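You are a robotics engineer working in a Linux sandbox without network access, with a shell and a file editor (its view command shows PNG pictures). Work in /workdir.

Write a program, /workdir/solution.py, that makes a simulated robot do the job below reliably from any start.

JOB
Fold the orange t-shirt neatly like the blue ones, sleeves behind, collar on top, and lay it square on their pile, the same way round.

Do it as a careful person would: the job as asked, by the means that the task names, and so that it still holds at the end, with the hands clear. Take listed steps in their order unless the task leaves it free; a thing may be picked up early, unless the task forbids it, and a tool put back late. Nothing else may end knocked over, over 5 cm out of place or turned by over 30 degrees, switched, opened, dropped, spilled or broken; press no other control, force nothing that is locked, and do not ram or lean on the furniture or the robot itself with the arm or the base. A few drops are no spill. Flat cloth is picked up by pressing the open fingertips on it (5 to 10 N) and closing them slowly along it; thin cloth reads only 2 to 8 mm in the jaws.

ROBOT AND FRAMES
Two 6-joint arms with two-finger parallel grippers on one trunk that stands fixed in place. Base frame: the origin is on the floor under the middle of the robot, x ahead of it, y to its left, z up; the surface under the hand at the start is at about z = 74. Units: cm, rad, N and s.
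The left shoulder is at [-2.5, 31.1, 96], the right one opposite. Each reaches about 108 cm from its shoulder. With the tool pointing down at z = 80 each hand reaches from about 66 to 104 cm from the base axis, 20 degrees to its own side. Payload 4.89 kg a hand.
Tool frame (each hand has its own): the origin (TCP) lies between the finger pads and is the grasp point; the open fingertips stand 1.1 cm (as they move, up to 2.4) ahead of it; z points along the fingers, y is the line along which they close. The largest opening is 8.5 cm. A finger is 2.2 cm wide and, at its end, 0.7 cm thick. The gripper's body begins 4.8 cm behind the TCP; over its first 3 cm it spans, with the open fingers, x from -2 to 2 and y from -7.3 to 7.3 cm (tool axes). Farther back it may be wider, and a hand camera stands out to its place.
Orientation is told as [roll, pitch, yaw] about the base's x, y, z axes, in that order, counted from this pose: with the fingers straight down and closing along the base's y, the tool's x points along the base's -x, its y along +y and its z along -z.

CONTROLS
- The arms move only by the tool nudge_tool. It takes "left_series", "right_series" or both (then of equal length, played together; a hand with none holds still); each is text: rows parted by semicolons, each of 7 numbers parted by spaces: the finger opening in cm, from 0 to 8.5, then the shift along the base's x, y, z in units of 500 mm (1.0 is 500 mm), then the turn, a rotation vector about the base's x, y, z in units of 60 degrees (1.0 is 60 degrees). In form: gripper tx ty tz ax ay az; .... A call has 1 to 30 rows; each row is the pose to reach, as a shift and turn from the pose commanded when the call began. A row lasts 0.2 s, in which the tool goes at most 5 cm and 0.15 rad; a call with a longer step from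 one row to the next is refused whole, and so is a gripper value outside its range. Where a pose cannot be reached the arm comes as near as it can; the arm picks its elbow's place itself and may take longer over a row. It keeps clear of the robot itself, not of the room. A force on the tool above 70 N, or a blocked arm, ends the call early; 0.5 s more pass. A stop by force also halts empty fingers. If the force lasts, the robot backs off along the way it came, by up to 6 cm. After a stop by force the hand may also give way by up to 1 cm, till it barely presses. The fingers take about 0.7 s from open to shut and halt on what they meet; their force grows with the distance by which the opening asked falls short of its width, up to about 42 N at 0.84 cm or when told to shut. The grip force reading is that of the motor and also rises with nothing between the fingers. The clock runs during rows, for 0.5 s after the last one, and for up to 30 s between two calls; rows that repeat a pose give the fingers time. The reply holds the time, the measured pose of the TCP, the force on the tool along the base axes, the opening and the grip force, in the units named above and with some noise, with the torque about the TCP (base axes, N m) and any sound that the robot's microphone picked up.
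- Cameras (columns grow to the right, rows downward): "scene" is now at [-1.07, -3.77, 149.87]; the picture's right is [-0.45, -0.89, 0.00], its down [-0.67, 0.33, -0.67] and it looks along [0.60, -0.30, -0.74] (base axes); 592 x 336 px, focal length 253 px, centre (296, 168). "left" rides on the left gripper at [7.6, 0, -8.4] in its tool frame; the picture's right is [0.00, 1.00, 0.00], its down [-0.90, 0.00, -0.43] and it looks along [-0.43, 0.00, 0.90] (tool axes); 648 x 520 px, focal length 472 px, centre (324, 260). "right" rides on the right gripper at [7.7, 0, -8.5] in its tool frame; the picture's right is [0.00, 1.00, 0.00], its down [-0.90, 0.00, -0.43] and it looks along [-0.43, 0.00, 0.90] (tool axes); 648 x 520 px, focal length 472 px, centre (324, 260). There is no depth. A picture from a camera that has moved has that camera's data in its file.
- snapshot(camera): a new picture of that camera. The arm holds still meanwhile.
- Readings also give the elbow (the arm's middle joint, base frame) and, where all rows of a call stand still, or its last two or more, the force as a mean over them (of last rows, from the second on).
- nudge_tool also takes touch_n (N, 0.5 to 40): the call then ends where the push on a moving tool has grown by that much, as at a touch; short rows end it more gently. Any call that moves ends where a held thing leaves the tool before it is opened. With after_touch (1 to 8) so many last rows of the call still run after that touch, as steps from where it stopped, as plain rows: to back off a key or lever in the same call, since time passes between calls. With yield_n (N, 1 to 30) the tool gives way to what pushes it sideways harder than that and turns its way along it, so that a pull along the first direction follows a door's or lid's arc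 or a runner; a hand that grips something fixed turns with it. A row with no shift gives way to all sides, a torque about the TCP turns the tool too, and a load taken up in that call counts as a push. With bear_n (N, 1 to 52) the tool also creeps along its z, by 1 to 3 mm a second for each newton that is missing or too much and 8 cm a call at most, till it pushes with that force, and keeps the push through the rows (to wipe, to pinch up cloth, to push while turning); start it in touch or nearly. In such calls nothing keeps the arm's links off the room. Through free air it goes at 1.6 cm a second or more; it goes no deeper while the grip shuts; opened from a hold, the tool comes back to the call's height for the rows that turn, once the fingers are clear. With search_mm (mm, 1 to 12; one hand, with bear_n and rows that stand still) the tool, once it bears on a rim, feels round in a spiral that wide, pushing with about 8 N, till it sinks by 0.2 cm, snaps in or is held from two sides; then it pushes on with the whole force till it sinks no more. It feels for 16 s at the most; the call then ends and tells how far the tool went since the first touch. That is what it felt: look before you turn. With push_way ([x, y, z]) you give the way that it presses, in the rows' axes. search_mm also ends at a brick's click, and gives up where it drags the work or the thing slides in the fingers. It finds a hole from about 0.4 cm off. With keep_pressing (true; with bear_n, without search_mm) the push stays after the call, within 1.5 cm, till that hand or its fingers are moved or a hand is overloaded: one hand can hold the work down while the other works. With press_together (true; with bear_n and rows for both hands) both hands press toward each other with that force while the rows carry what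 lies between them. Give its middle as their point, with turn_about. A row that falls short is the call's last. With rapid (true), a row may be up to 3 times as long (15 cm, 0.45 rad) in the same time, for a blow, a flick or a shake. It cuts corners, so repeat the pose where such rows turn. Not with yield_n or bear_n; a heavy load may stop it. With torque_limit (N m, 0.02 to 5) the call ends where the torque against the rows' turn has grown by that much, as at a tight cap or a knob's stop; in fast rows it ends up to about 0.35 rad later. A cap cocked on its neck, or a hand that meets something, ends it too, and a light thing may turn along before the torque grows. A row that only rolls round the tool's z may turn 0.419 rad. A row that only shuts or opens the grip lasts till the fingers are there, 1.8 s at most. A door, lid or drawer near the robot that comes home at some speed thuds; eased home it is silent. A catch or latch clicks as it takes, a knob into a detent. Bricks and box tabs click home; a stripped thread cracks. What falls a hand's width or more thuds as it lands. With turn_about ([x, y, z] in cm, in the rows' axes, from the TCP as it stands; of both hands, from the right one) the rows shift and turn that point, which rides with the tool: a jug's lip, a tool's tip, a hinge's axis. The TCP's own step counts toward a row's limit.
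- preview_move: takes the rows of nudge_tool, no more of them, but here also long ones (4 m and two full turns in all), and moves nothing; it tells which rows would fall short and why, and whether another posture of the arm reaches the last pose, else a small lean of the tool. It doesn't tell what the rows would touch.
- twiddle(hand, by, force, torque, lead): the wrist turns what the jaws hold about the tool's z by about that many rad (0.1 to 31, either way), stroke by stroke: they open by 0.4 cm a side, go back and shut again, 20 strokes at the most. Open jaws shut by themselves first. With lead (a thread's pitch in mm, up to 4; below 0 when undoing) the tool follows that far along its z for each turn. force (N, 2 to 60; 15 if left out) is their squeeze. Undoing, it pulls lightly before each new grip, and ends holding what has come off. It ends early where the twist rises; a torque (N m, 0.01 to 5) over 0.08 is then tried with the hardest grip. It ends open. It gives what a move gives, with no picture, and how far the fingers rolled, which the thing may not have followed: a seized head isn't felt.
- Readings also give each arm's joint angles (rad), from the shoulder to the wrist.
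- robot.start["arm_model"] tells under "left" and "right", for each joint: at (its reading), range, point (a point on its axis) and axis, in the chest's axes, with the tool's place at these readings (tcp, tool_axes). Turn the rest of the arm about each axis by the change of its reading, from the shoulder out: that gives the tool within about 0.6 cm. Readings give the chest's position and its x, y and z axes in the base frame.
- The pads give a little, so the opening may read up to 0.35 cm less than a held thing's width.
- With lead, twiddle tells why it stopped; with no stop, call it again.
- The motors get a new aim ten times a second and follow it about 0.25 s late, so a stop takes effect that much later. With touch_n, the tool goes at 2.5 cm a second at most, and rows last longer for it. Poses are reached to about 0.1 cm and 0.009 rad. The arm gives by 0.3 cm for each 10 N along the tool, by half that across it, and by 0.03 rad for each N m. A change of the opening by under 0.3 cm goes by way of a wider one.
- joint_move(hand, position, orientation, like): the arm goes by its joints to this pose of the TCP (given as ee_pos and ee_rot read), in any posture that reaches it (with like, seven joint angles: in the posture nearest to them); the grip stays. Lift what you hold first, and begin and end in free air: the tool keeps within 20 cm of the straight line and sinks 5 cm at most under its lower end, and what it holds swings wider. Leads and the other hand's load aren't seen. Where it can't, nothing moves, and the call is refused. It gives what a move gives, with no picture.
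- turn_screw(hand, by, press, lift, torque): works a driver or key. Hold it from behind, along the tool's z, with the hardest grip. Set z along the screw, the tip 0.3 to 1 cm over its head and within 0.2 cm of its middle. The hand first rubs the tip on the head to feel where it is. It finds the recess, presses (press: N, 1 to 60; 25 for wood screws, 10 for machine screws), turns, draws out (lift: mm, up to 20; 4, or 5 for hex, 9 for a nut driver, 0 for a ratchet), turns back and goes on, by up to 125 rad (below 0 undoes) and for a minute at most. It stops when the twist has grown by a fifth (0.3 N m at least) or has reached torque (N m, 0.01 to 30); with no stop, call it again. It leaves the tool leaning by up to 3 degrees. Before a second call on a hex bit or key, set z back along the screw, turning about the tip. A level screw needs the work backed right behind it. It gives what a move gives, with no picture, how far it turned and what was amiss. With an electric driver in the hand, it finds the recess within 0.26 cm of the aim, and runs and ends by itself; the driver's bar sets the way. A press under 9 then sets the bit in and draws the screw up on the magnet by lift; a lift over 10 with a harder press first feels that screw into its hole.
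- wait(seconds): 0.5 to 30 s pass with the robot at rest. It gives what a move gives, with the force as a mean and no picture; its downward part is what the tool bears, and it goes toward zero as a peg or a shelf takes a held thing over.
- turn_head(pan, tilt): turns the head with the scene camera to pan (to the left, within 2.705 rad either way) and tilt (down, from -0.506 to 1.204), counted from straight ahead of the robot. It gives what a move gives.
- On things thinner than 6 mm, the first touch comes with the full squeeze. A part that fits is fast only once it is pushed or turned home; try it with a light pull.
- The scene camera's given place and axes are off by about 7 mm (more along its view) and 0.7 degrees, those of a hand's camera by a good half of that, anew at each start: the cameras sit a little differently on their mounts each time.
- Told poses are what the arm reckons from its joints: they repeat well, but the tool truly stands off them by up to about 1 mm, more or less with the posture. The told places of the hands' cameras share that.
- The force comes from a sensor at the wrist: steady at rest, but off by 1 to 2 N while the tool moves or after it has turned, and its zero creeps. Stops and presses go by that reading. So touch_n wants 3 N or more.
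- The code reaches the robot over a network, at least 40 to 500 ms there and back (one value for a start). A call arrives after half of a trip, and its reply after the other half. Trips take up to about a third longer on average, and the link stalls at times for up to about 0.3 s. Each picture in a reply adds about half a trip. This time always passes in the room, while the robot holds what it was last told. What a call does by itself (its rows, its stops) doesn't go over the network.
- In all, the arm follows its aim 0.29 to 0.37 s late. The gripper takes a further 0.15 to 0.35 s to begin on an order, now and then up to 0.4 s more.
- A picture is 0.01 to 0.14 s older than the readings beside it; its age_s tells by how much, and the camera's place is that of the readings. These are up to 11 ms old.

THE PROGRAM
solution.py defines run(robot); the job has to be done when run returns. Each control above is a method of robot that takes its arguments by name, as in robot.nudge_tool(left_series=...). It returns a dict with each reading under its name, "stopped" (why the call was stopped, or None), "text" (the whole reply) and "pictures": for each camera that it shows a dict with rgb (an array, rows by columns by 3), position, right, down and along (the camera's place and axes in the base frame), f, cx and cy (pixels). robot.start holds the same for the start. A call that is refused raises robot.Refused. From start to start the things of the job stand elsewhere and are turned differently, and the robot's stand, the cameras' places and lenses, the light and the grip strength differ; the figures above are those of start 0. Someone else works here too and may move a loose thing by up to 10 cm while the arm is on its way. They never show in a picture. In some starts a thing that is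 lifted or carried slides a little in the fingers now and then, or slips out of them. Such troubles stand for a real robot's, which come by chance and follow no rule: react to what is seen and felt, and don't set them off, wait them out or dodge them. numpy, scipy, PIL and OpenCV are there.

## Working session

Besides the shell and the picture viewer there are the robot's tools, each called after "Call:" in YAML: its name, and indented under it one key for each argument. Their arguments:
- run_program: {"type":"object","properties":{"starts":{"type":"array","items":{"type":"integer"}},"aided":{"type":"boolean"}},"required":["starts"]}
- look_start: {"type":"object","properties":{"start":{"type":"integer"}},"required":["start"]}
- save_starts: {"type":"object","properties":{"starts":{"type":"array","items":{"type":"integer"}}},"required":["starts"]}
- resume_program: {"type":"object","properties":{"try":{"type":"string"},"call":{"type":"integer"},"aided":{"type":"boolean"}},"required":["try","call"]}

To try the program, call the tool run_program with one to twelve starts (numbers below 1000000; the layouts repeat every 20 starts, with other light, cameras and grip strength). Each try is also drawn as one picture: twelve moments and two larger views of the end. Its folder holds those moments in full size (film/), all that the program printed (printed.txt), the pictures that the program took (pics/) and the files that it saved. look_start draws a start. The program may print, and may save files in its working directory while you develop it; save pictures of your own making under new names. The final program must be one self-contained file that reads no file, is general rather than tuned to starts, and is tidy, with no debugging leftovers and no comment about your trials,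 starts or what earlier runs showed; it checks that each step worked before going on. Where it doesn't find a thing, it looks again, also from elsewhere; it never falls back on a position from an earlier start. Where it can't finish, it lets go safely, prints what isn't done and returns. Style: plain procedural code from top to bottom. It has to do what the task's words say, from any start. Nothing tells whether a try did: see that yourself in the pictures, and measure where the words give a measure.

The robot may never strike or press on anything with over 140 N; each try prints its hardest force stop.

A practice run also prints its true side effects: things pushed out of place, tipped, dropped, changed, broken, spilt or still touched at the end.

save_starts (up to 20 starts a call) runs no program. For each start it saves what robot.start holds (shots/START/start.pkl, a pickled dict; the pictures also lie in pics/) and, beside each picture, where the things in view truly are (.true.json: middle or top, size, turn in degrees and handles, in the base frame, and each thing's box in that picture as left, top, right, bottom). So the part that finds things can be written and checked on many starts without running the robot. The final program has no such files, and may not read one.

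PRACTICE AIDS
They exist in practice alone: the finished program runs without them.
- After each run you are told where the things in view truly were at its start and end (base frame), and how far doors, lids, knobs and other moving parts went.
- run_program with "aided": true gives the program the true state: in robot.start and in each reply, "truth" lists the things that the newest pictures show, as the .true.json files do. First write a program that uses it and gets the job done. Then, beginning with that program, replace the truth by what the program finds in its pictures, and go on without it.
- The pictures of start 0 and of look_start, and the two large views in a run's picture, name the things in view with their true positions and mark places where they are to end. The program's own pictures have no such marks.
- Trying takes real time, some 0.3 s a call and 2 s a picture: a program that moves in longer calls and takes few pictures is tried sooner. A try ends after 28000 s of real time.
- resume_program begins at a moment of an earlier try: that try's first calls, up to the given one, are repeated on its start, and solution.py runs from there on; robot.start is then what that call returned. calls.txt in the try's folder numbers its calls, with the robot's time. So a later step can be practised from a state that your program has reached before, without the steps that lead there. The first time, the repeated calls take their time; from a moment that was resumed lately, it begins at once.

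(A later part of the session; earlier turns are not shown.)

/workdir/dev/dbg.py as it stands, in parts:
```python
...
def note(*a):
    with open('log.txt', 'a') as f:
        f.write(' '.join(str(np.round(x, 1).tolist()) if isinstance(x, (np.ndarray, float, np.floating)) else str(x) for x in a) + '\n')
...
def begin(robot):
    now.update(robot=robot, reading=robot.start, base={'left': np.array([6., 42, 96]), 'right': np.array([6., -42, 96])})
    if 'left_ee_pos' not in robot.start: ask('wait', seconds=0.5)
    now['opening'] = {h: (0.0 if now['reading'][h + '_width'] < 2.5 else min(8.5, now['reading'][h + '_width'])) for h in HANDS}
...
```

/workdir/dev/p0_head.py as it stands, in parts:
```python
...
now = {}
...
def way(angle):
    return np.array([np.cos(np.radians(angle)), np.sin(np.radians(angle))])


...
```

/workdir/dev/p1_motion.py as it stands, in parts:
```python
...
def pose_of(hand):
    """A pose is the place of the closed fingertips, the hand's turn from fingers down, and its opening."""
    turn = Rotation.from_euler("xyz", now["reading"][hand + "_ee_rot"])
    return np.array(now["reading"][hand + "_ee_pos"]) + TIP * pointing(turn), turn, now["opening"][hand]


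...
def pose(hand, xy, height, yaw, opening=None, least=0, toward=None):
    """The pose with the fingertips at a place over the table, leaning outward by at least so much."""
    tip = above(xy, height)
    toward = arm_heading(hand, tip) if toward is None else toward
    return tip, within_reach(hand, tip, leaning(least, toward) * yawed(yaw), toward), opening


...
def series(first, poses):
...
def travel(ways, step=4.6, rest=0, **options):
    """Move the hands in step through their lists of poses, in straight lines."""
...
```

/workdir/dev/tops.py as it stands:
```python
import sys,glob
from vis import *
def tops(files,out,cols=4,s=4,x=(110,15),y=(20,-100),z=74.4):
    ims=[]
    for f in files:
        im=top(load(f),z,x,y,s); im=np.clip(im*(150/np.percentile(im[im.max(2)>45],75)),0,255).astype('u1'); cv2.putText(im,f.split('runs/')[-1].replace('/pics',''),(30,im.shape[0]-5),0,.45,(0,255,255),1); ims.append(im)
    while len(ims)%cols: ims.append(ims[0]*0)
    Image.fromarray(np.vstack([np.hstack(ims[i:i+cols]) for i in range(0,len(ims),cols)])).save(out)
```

View /tmp/a.png

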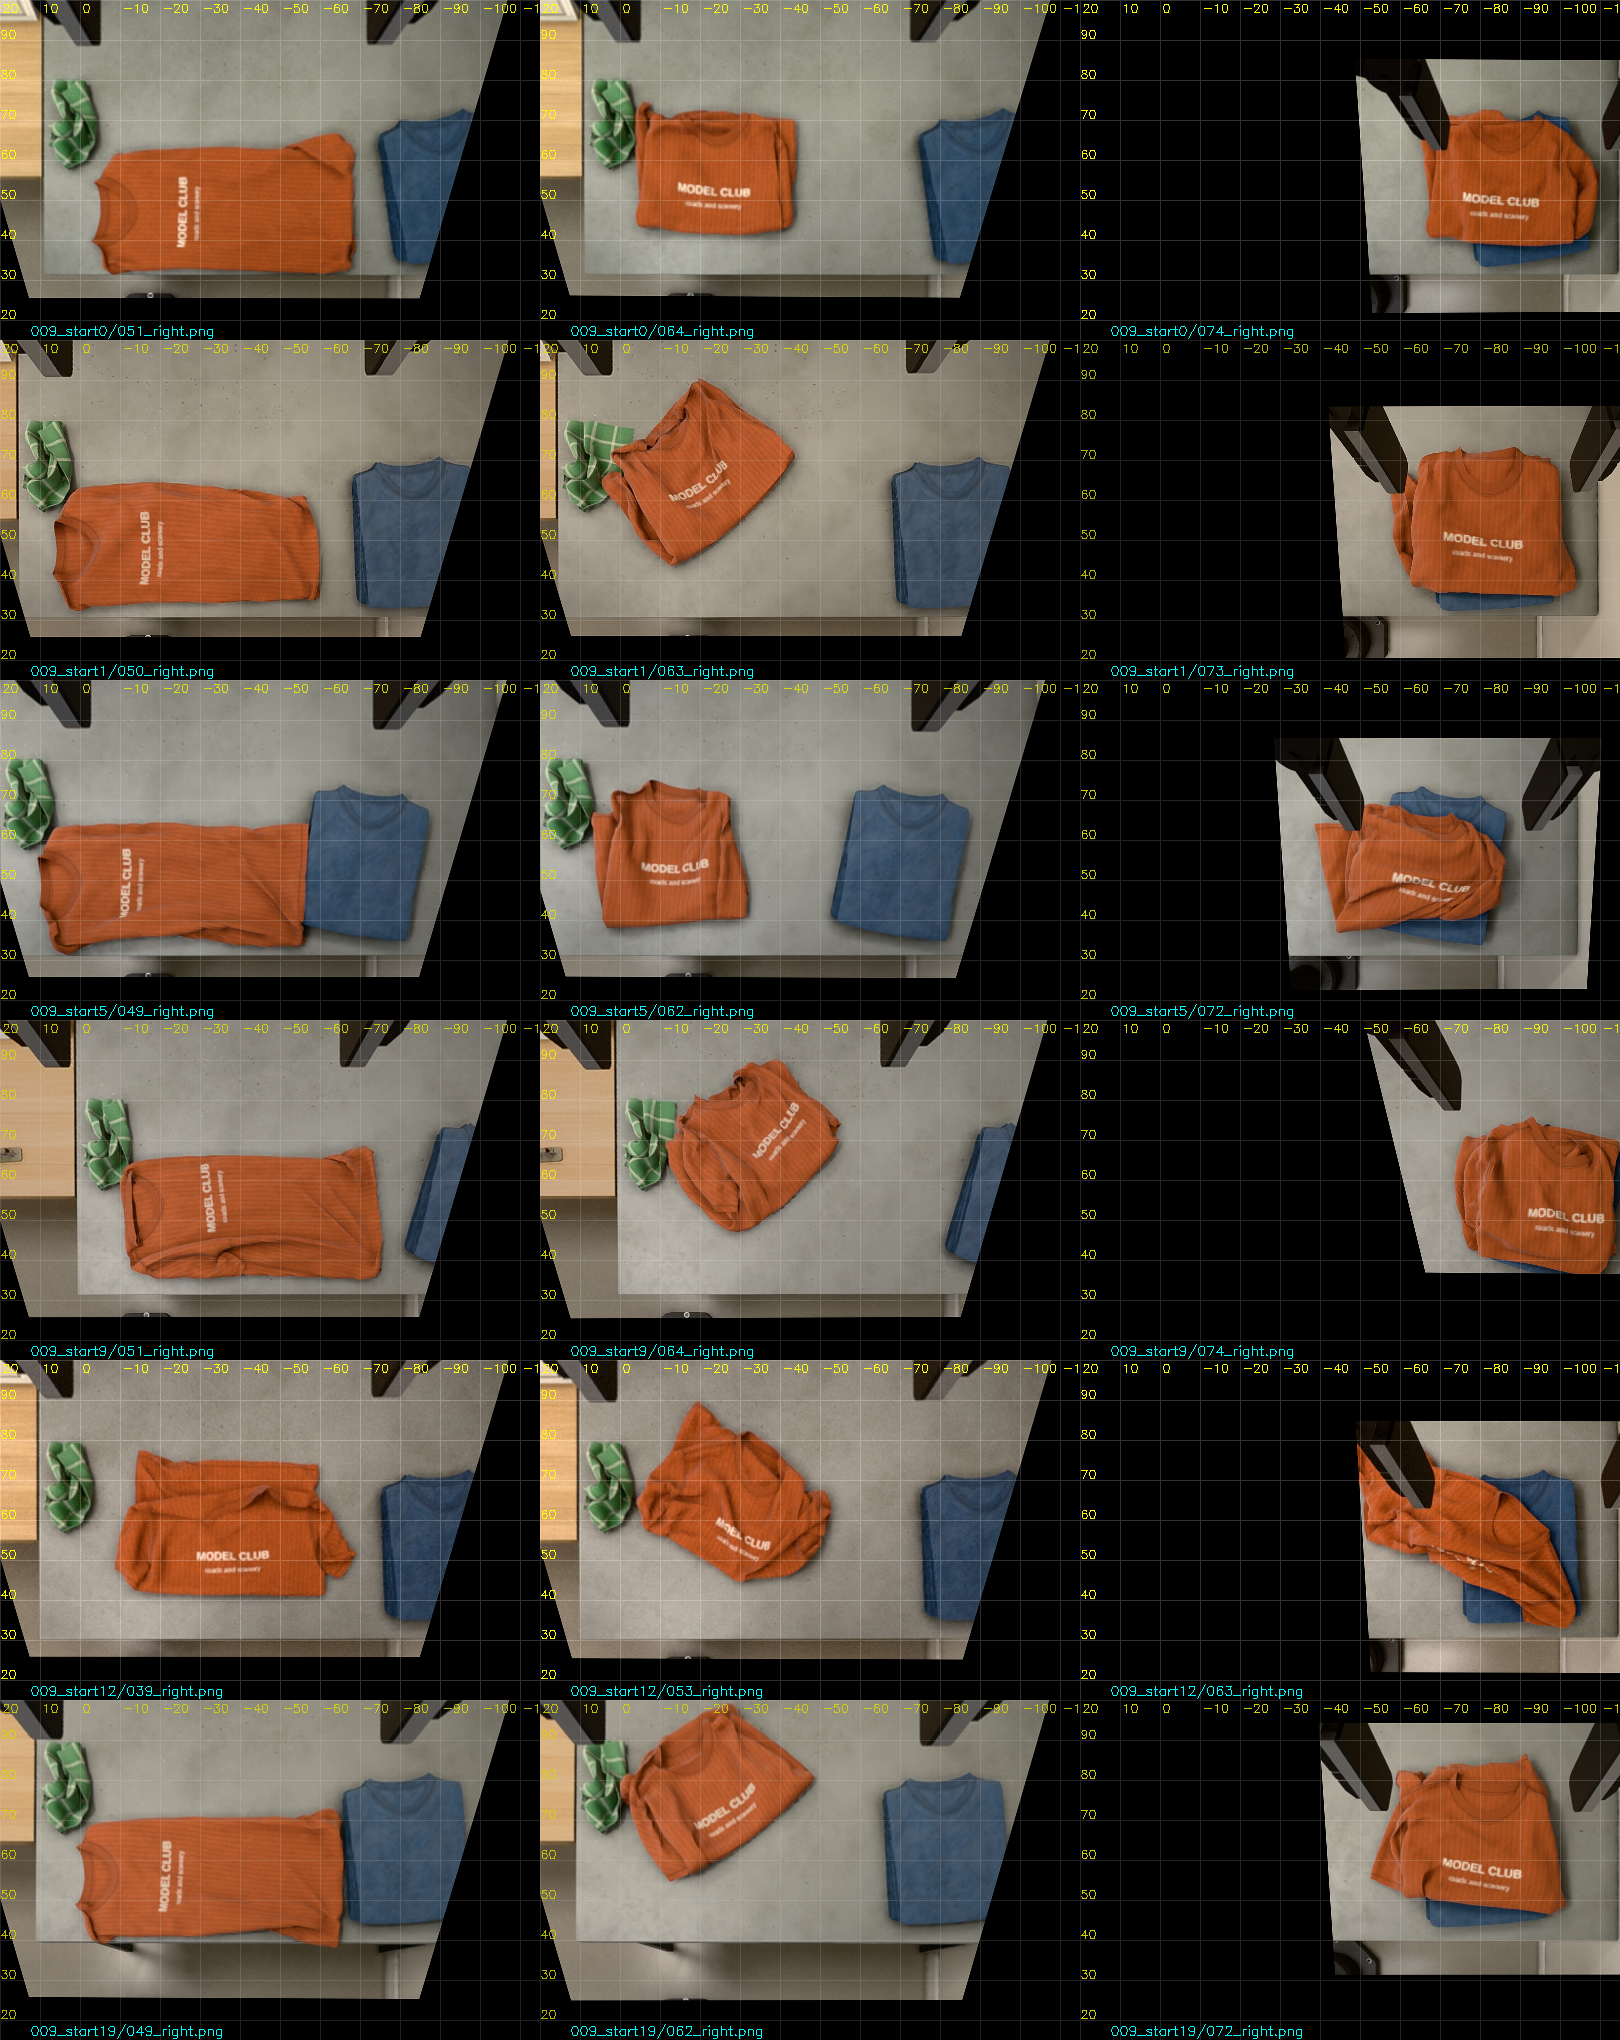

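View /workdir/runs/010_start6/film.png

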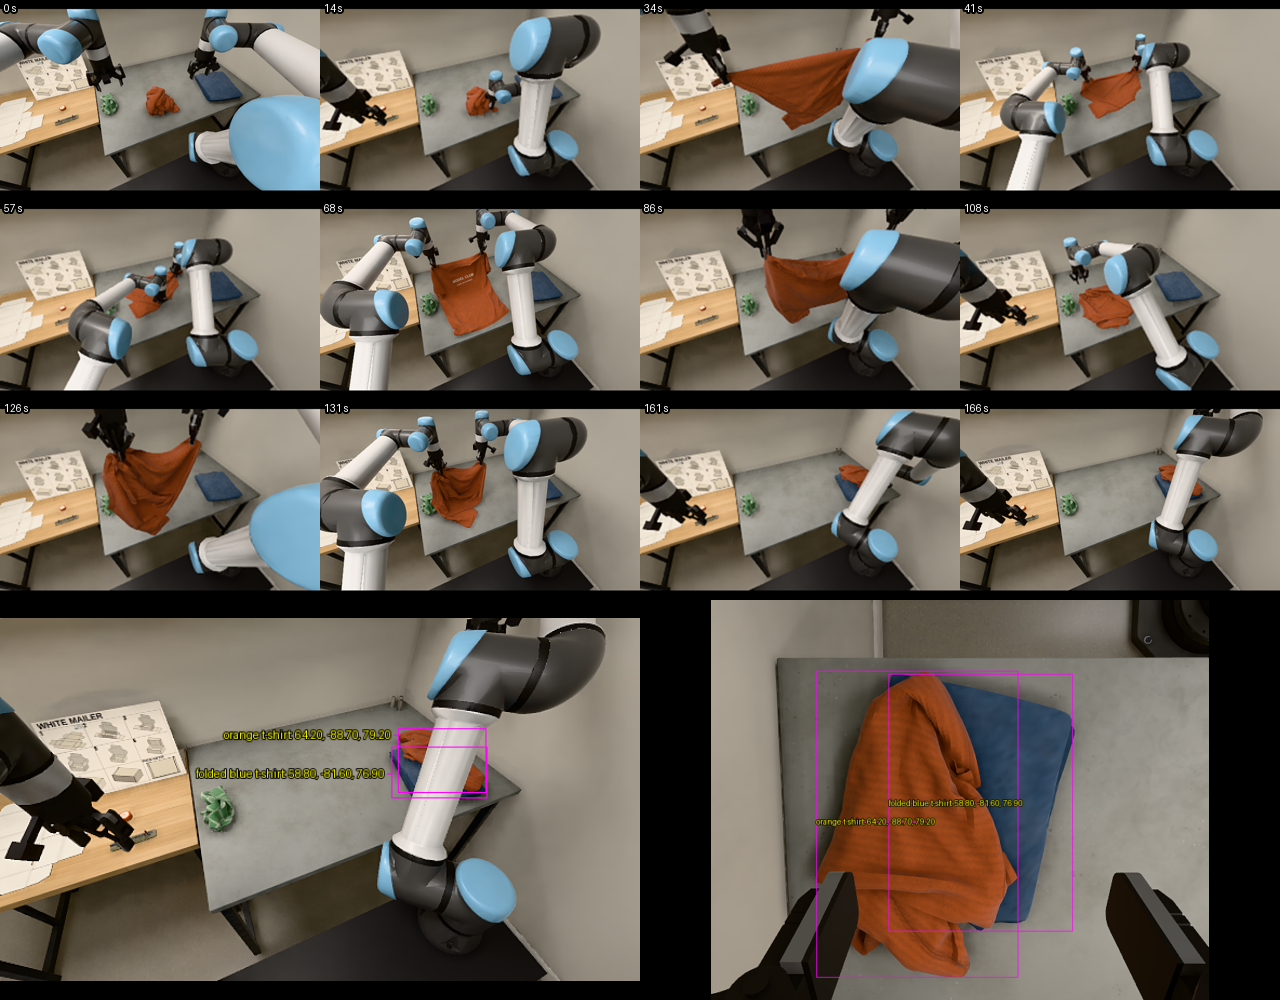

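```bash
cd /workdir/dev; sed -n '/^def run(/,$p' s1.py; cat mock.py m1.py
```

```text
def run(robot):
    begin(robot); n = layout()
    kind, bite, bias, across, T = {
        0: ('J1', 3, 0, 0, 1), 1: ('J1', 3, -30, 1, 3), 2: ('J1', 4, -30, 0, 3), 3: ('J1', 4, 0, 1, 1),
        4: ('J1', 3, -30, 0, 2), 5: ('J1', 4, -30, 1, 2), 9: ('J1', 3, -30, 1, 3), 19: ('J1', 4, -30, 0, 3), 6: ('J1', 3, -15, 1, 1),
        7: ('J2', 3, 0, 0, 3), 16: ('J2', 4, 0, 0, 1), 12: ('J2', 4, 0, 0, 3)}[n]
    note(n, kind, bite, bias, across, T)
    room, heap = survey(); log('survey', room['front'], room['left'])
    front, left = room["front"], room["left"]
    open_out(room, heap)
    view, border = overview()
    collar = find_collar(border); log('collar', *collar, area(border), shows_print(view, border))
    if collar[2] > 0.8:
        return
    B = 12.4
    hang = shoulder_edge(B) - bite
    hp = 40 if T == 3 else 0
    if kind == 'J1':
        lift_by_shoulders(collar, {"left": -B, "right": 20}, bite)
        x, y = max(front + 2, 37), left - 26
        def both(x, h):
            return {"left": pose("left", (x, y + B), h, -90 + bias), "right": pose("right", (x, y - 19.5), h - 4, -90)}
        together({h: shifted(h, [3, 3, 15]) for h in HANDS}, both(x + 8, 55), both(x, 63), rest=4); log('hanging')
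        check_hold(*HANDS); peek()
        together(both(x + 46, 24), step=3.5); log('semi'); peek()
        travel({"right": [shifted("right", [1, 0, 0.5], 8.5), shifted("right", [2, 0, 1]), shifted("right", [3, 0, 2]), shifted("right", [3, 0, 6]), pose("right", (x + 3, y - 5), 42, 0)]})
        border = outline(plan_view(picture_from("right")), "orange")
        near = border[border[:, 0] < border[:, 0].min() + 12]
        corners = farthest(near, (-1, 1)), farthest(near, (-1, -1)); log('hem', *corners)
        along = unit(corners[0] - corners[1])
        if np.linalg.norm(corners[0] - corners[1]) > 44:
            p = corners[0] - along * (23.5 - B)
        else:
            p = np.array([0, y + B])
        p[0] = near[abs(near[:, 1] - p[1]) < 1, 0].min()
        pinch({"right": (p + [bite, 0], 0, -90)}, opening=bite + 1); log('hem pinch', p)
        span = hang - bite - 3
        xf = max(front + 3, 31)
        rag = room["rag"]
        b = rag[:, 0] - xf - 14
        free = (rag[:, 1] - shoulder_edge(np.minimum(abs(b), 14)) + 3 * np.maximum(abs(b) - 16, 0)).min() - 1
        hem = min(free, left - 58)
        note('hem', hem, free, room["pile"][:, 1].max())
        first = {"left": shifted("left", [0, 0, 2]), "right": pose("right", (x, y + B - 5), 24, -90)}
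        second = pair(np.array([x + 18, left - 26]), 45, span - 2, 44, (-45, -45))
        z_lay(np.array([xf + 1.6, hem + (hang + bite) / 2]), 90, span, (0, 0), 180, 23.5 + B, 14 + B, 13.5, (first, second), tight=True)
        let_go({"left": 90, "right": -90})
        view, border = overview(1.0)
        collar = find_collar(border, 12); box = fit_box(border, 90); log('strip', *collar, *box)
        if box[3] > 38 or box[2] < 55: return
        angle = box[1]
        collar = (box[0] + way(angle) * box[2] / 2, angle)
        half = box[3] / 2
        local = (border - collar[0]) @ axes(angle).T + [65, 0]
        edge = {h: SIDE[h] * (SIDE[h] * local[abs(local[:, 0] - 56) < 1.5, 1]).max() for h in HANDS}
        if across:
            hang = 57.0
            spots = {h: (shirt_point(collar, hang, edge[h] - SIDE[h] * (bite + 0.5)), angle - SIDE[h] * 90, 90) for h in HANDS}
            yaw = 0
        else:
            hang = shoulder_edge(11.5) - bite - 1.5
            spots = {h: (shirt_point(collar, hang, edge[h] - SIDE[h] * 2.5), angle + 180, 0) for h in HANDS}
            yaw = -90
        pinch(spots, opening=bite + 2.5, surface=0.5, tilt=10 if across else 0); log('strip pinch')
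        span = np.linalg.norm(tip_of("left") - tip_of("right"))
        c = (tip_of("left") + tip_of("right"))[:2] / 2
        end = np.array([max(front + 34, 66), left - 20]) if hp == 0 else np.array([max(front + 44, 76), left - 14])
        first = pair(c + [2, -12], angle + 85, span, 26, (yaw + angle - 5,) * 2)
        second = pair(c + [8, -18], angle + 60, span, 56, (yaw + angle - 30,) * 2)
        z_lay(end, hp + 90, span, (yaw + hp,) * 2, hp, hang, 36.0 - 65 + hang, 0, (first, second))
        let_go({h: hp + (SIDE[h] * 90 if across else 0) for h in HANDS})
    else:
        lift_by_shoulders(collar, {"left": -20, "right": 20}, bite)
        hang = shoulder_edge(20) - bite
        z_lay(np.array([max(front + 32, 62), left - 34]), 90, 39, (-90, -90), 0, hang, 35.5 - 65 + hang, 0, ({h: shifted(h, [3, 3, 15]) for h in HANDS},), tight=True)
        let_go({h: 0 for h in HANDS})
        view, border = overview(1.0)
        collar = find_collar(border, 15); log('half', *collar)
        if collar[2] > 1.2: return
        local = (border - collar[0]) @ axes(collar[1]).T + [65, 0]
        fold = local[abs(local[:, 1] - B) < 1, 0].min()
        top = shoulder_edge(B) - bite - 1
        pinch({"left": (shirt_point(collar, top, B), collar[1] + 180, -90), "right": (shirt_point(collar, fold + bite, B), collar[1], -90)}, opening=bite + 2); log('side pinch', fold)
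        span = np.linalg.norm(tip_of("left") - tip_of("right"))
        c = (tip_of("left") + tip_of("right"))[:2] / 2
        hp = 45
        z_lay(np.array([front + 24, left - 16]), hp, span, (hp - 90,) * 2, hp + 90, 23.5 + B, 14 + B, 13.5, (pair(c + [0, -8], 10, span, 24, (-80, -80)),))
        let_go({"left": hp, "right": hp + 180})
    view, border = overview(1.5)
    box = fit_box(border, hp); log('package', *box)
    if box[2] > 46 or box[3] > 40: return
    goal = fit_box(room["pile"]); note('goal', *goal)
    def on(box, a, b): return box[0] + np.array([a, b]) @ axes(box[1])
    if T < 3:
        b = -box[3] / 2 + 4.5
        pinch({"right": (on(box, -1, b), box[1] + 90, 0)}, opening=6.5, surface=0.7, tilt=12); log('side')
        h = 10 if T == 1 else 20
        travel({"right": [pose("right", on(box, -1, b + 1), h, box[1]), pose("right", on(goal, -1, b + h - 6), h + 2, goal[1]), pose("right", on(goal, -1, b), 6, goal[1])]}, step=2.5); log('on pile')
        peek()
        let_go({"right": goal[1] - 90}, 5)
    else:
        a, b = -box[2] / 2 + 4.3, -box[3] / 2 + 3.7
        pinch({"right": (on(box, a, b), box[1] + 40, 0)}, opening=7, surface=0.7, tilt=12); log('corner')
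        y0 = box[1] - 50
        travel({"right": [pose("right", on(box, a, b), 7, y0), pose("right", on(goal, 8, 10), 8, y0), pose("right", on(goal, 7, -5), 8, y0 - 15),
                          pose("right", on(goal, -2, b), 8, goal[1] - 50), pose("right", on(goal, a, b), 5.5, goal[1] - 50)]}, step=2.5); log('on pile')
        peek()
        let_go({"right": goal[1] - 140}, 5)
    border = outline(plan_view(look_down_at(goal[0], 5), 5), "orange")
    log('end', *fit_box(border))
"""Kinematic stand-in: checks row limits and reach, replays given pictures."""
import pickle, numpy as np, sys
from scipy.spatial.transform import Rotation as R
from vis import load
class Robot:
    class Refused(Exception): pass
    def __init__(s, n, pics, G):
        s.start = pickle.load(open('../shots/%d/start.pkl' % n, 'rb')); s.r = dict(s.start); s.pics = pics; s.G = G
    def nudge_tool(s, **k):
        r = dict(s.r)
        for h in ('left', 'right'):
            if h + '_series' not in k: continue
            rows = np.array([[float(x) for x in t.split()] for t in k[h + '_series'].split(';')]); assert len(rows) <= 30
            if 'touch_n' in k: rows = rows[:max(1, len(rows) // 2)]
            p0, r0 = np.array(r[h + '_ee_pos']), R.from_euler('xyz', r[h + '_ee_rot']); p, q = p0, r0; worst = 0
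            for w in rows:
                p1, q1 = p0 + w[1:4] * 50, R.from_rotvec(w[4:] * np.pi / 3) * r0
                m = 3 if k.get('rapid') else 1
                assert np.linalg.norm(p1 - p) <= 5 * m and (q1 * q.inv()).magnitude() <= .15 * m and 0 <= w[0] <= 8.5, (p1 - p, w)
                p, q = p1, q1; a = q.apply([0, 0, -1]); e = s.G['extension'](h, p + 2.4 * a, a)
                if e > worst: worst, at = e, p
            if worst > 81.5: print('   REACH', h, round(worst, 1), at.round())
            r[h + '_ee_pos'], r[h + '_ee_rot'], r[h + '_width'] = list(p), list(q.as_euler('xyz')), max(w[0], .5)
        r['clock'] += .2 * len(rows) + .8; s.r = r; return r
    def wait(s, seconds): s.r['clock'] += seconds; return s.r
    def turn_head(s, **k): return s.r
    def snapshot(s, camera):
        if camera == 'scene': return {'pictures': {'scene': None}}
        f = s.pics.pop(0); return {'pictures': {camera: load(f) if isinstance(f, str) else synth(f)}}
def synth(poly):
    import cv2
    im = np.full((900, 900, 3), 128, 'u1'); p = dict(position=np.array([60, -45, 574.]), right=np.array([0, -1., 0]), down=np.array([-1., 0, 0]), along=np.array([0, 0, -1.]), f=2500, cx=450, cy=450)
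    cv2.fillPoly(im, [np.int32(np.c_[450 - (poly[:, 1] + 45) * 5, 450 - (poly[:, 0] - 60) * 5])], (200, 80, 30)); p['rgb'] = im; return p
def shirt(G, c, ang, half=99, low=0):
    H = G['HALF_SHIRT']; P = G['polyline'](np.r_[H, H[::-1] * [1, -1]]); P[:, 1] = P[:, 1].clip(-half, half); P[:, 0] = P[:, 0].clip(low, 99) - 65
    return P @ G['axes'](ang) + c
from mock import *
import os
for n in (0,9,19,4,7):
    G={}; exec(open('../solution.py').read(),G); G['note']=lambda *a: print(*[np.round(x,1).tolist() if isinstance(x,(np.ndarray,float)) else x for x in a])
    m=n if n not in (7,) else 1
    pics=['../runs/008_start%d/pics/002_right.png'%m,'../runs/008_start%d/pics/005_right.png'%(m if m!=9 else 0),'../runs/005_start1/pics/008_left.png',shirt(G,(56,-48),-140)]
    pics+= [shirt(G,(105,-20),12),shirt(G,(64,-5),90,14),shirt(G,(64+10*(n==19),-5),90,14,29)]
    pics+=[shirt(G,(62,-10),90 if n in (0,9,19) else 60,14,29),shirt(G,(70,-85),0,14,29)]
    G['run'](Robot(n,pics,G))
```

```bash
cd /workdir/dev; python3 - <<'E'
import glob
from tops import *
fs=[];gs=[]
for run,ns in (('009',(0,1,4,5,9,19)),('010',(0,1,2,5,6,19))):
  for n in ns:
    r=sorted(glob.glob(f'../runs/{run}_start{n}/pics/*right.png'))
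    fs.append(r[4]); gs.append(r[3])
tops(fs,'/tmp/a.png',cols=6,s=4,x=(95,20),y=(20,-60))
tops(gs[6:],'/tmp/b.png',cols=3,s=4,x=(105,20),y=(20,-100))
E
```

```text
(no output)
```

View /tmp/a.png

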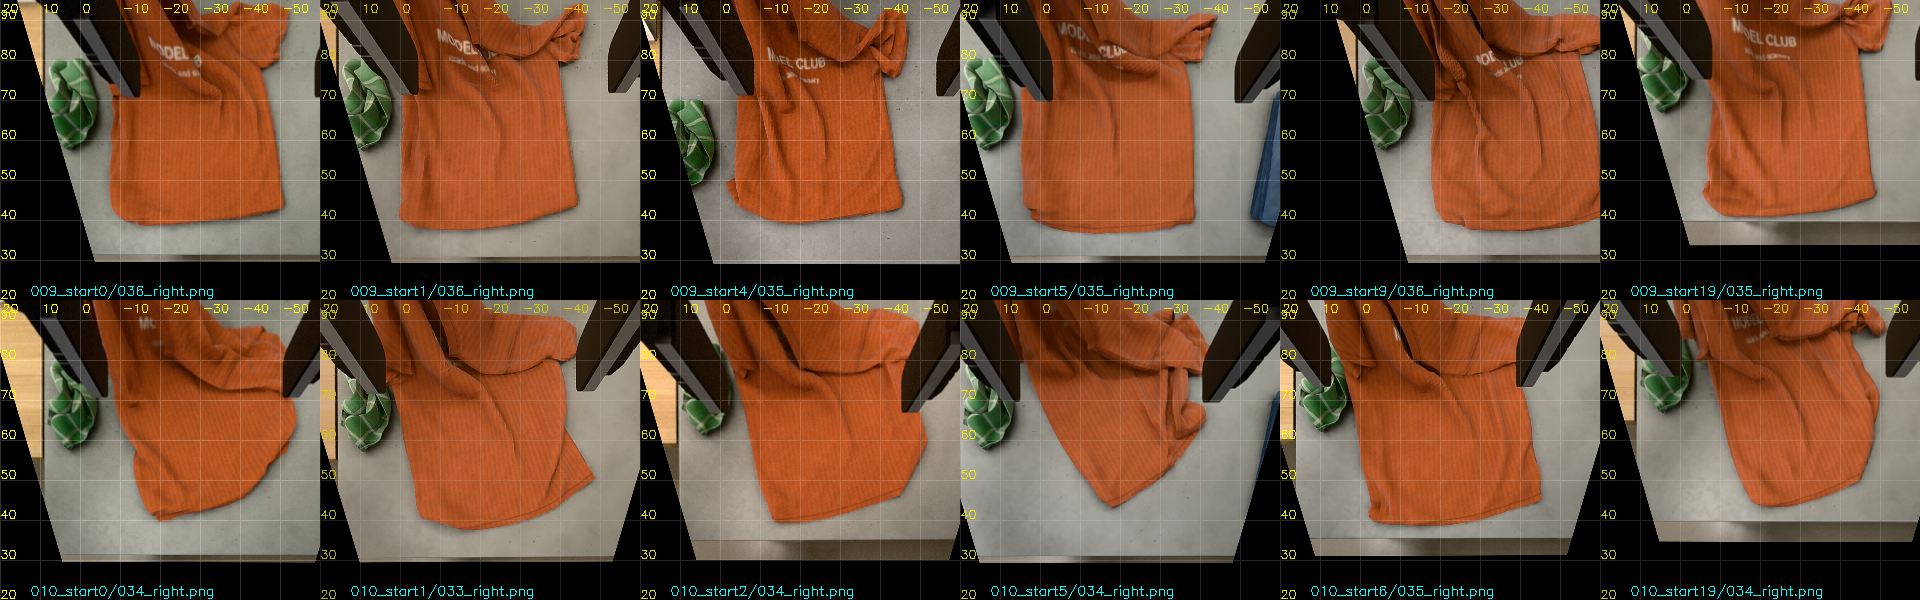

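View /tmp/b.png

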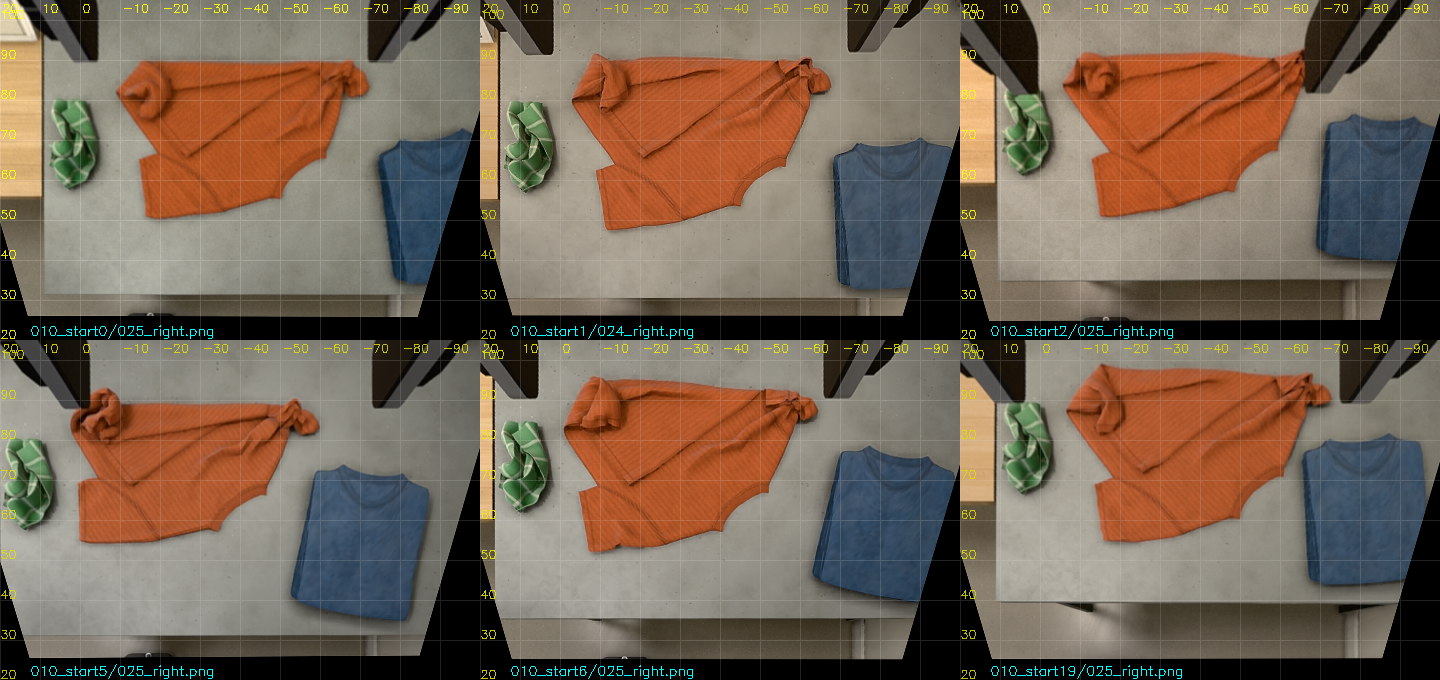

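```bash
cd /workdir/dev; cat > k1.py <<'E'

def prev(poses):
    t = {h + '_series': series(pose_of(h), [(p[0], p[1], 4.0) for p in ps]) for h, ps in poses.items()}
    try:
        return now['robot'].preview_move(**t)['text']
    except now['robot'].Refused as e:
        return 'REFUSED ' + str(e)

def run(robot):
    begin(robot)
    travel({'left': [pose('left', (60, -20), 30, -30)], 'right': [pose('right', (72, -45), 30, -30)]})
    for least in (0, 45):
      for h in (2, 20):
        for y in (-30, -36, -42, -48, -54, -60):
            for x in (52, 46, 40, 34):
                p = np.array([x, y])
                note('L', least, h, x, y, prev({'left': [pose('left', p, h, -30, least=least)], 'right': [pose('right', p + 23 * way(-30), h, -30)]}).replace('\n', ' | '))
    for h in (2, 26, 53):
      for y in (-40, -48, -56):
        for x in (40, 35, 30, 25):
            note('R', h, x, y, prev({'right': [pose('right', (x, y), h, -30)]}).replace('\n', ' | '))
    for h in (14, 26):
      for r in (100, 104, 107, 110):
        p = np.array([6, 42]) + r * way(-38)
        note('F', h, r, prev({'left': [pose('left', p, h, -30)]}).replace('\n', ' | '))
E
cat p0_head.py p1_motion.py p2_vision.py dbg.py k1.py > ../solution.py
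```

```text
(no output)
```

Call:
run_program:
  starts: [0]
  aided: true

```text
start 0: the program ran to its end; ended at 58 s after 141 calls; force stops 0; side effects: none; picture: runs/011_start0/film.png
truly, at the start (base frame, cm): orange t-shirt middle [54.3, -30.1, 78.4], its own corners (two of the hem, then the upper outer ends) [[44.9, -29.7, 74.4], [55.6, -28.4, 74.2], [44.6, -41.8, 75.2], [48.3, -23.3, 74.1]], the middle of its top edge [64.9, -34.8, 74.4], 12% lying open; green rag middle [67.7, 2.6, 76.1], its own corners [[68.2, 8.7, 74.2], [59.5, 5.1, 74.2], [75.1, 4.7, 76.4], [77.9, 3.9, 74.1]], 24% lying open
truly, at the end (base frame, cm): orange t-shirt middle [54.3, -30.1, 78.4], its own corners (two of the hem, then the upper outer ends) [[44.9, -29.7, 74.4], [55.6, -28.4, 74.2], [44.6, -41.8, 75.2], [48.3, -23.3, 74.1]], the middle of its top edge [64.9, -34.8, 74.4], 12% lying open; green rag middle [67.7, 2.6, 76.1], its own corners [[68.2, 8.7, 74.2], [59.5, 5.1, 74.2], [75.1, 4.7, 76.4], [77.9, 3.9, 74.1]], 24% lying open
```

```bash
cd /workdir; cut -c1-420 runs/011_start0/log.txt | awk 'NR<3 || NR==24'
```

```text
L 0 2 52 -30 every row is in reach
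L 0 2 46 -30 every row is in reach
L 0 2 34 -60 left hand would fall short: row 1 (row 1: the arm would meet the other arm; short by 7.5 cm and 0.105 rad; another posture of the arm reaches the last pose) | right hand would fall short: row 1 (row 1: the arm would meet the other arm; short by 5.0 cm and 0.0 rad; another posture of the arm reaches the last pose)
```

```bash
cd /workdir; grep -v "every row" runs/011_start0/log.txt | sed -e 's/hand would fall short: row 1 (row 1://g; s/; another posture of the arm reaches the last pose)//g; s/the arm would meet//g' | cut -c1-150
```

```text
L 0 2 34 -48 left   the other arm; short by 1.3 cm and 0.0 rad | right   the other arm; short by 1.1 cm and 0.0 rad
L 0 2 34 -54 left   the other arm; short by 5.9 cm and 0.052 rad | right   the other arm; short by 4.7 cm and 0.0 rad
L 0 2 52 -60 left  joint 3 at its end (1 is at the shoulder); short by 4.5 cm and 0.087 rad; no clear posture reaches the last pose from here)
L 0 2 46 -60 left  joint 3 at its end (1 is at the shoulder); short by 0.8 cm and 0.017 rad; no clear posture reaches the last pose from here)
L 0 2 34 -60 left   the other arm; short by 7.5 cm and 0.105 rad | right   the other arm; short by 5.0 cm and 0.0 rad
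L 0 20 34 -54 left   the other arm; short by 1.7 cm and 0.017 rad; no clear posture reaches the last pose from here; it does with the tool turned by [
L 0 20 52 -60 left  joint 3 at its end (1 is at the shoulder); short by 1.2 cm and 0.035 rad; no clear posture reaches the last pose from here)
L 0 20 40 -60 left   the other arm; short by 1.6 cm and 0.035 rad | right   the other arm; short by 1.1 cm and 0.0 rad
L 0 20 34 -60 left   the other arm; short by 5.7 cm and 0.087 rad | right   the other arm; short by 2.4 cm and 0.0 rad
L 45 2 34 -48 left   the other arm; short by 3.0 cm and 0.052 rad | right   the other arm; short by 1.1 cm and 0.0 rad
L 45 2 34 -54 left   the other arm; short by 4.6 cm and 0.07 rad | right   the other arm; short by 2.2 cm and 0.0 rad
L 45 2 52 -60 left  joint 3 at its end (1 is at the shoulder); short by 3.8 cm and 0.07 rad; no clear posture reaches the last pose from here)
L 45 2 46 -60 left  joint 3 at its end (1 is at the shoulder); short by 0.6 cm and 0.017 rad; no clear posture reaches the last pose from here)
L 45 2 34 -60 left   the other arm; short by 6.7 cm and 0.087 rad | right   the other arm; short by 4.8 cm and 0.0 rad
L 45 20 34 -48 left   the other arm; short by 1.1 cm and 0.017 rad; no clear posture reaches the last pose from here; it does with the tool turned by 
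L 45 20 34 -54 left   the other arm; short by 3.9 cm and 0.07 rad; no clear posture reaches the last pose from here; it does with the tool turned by [
L 45 20 52 -60 left  joint 3 at its end (1 is at the shoulder); short by 1.2 cm and 0.035 rad; no clear posture reaches the last pose from here)
L 45 20 40 -60 left   the other arm; short by 1.6 cm and 0.035 rad | right   the other arm; short by 1.1 cm and 0.0 rad
L 45 20 34 -60 left   the other arm; short by 6.0 cm and 0.105 rad | right   the other arm; short by 2.4 cm and 0.0 rad
R 2 30 -40 right   the robot's body; short by 2.9 cm and 0.0 rad; no clear posture reaches the last pose from here; it does with the tool turned by [-
R 2 25 -40 right   the robot's body; short by 7.2 cm and 0.0 rad; no clear posture reaches the last pose from here; it does with the tool turned by [-
R 2 30 -48 right   the robot's body; short by 2.2 cm and 0.0 rad; no clear posture reaches the last pose from here; it does with the tool turned by [-
R 2 25 -48 right   the robot's body; short by 6.7 cm and 0.0 rad
R 2 25 -56 right   the robot's body; short by 4.2 cm and 0.0 rad; no clear posture reaches the last pose from here; it does with the tool turned by [-
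```

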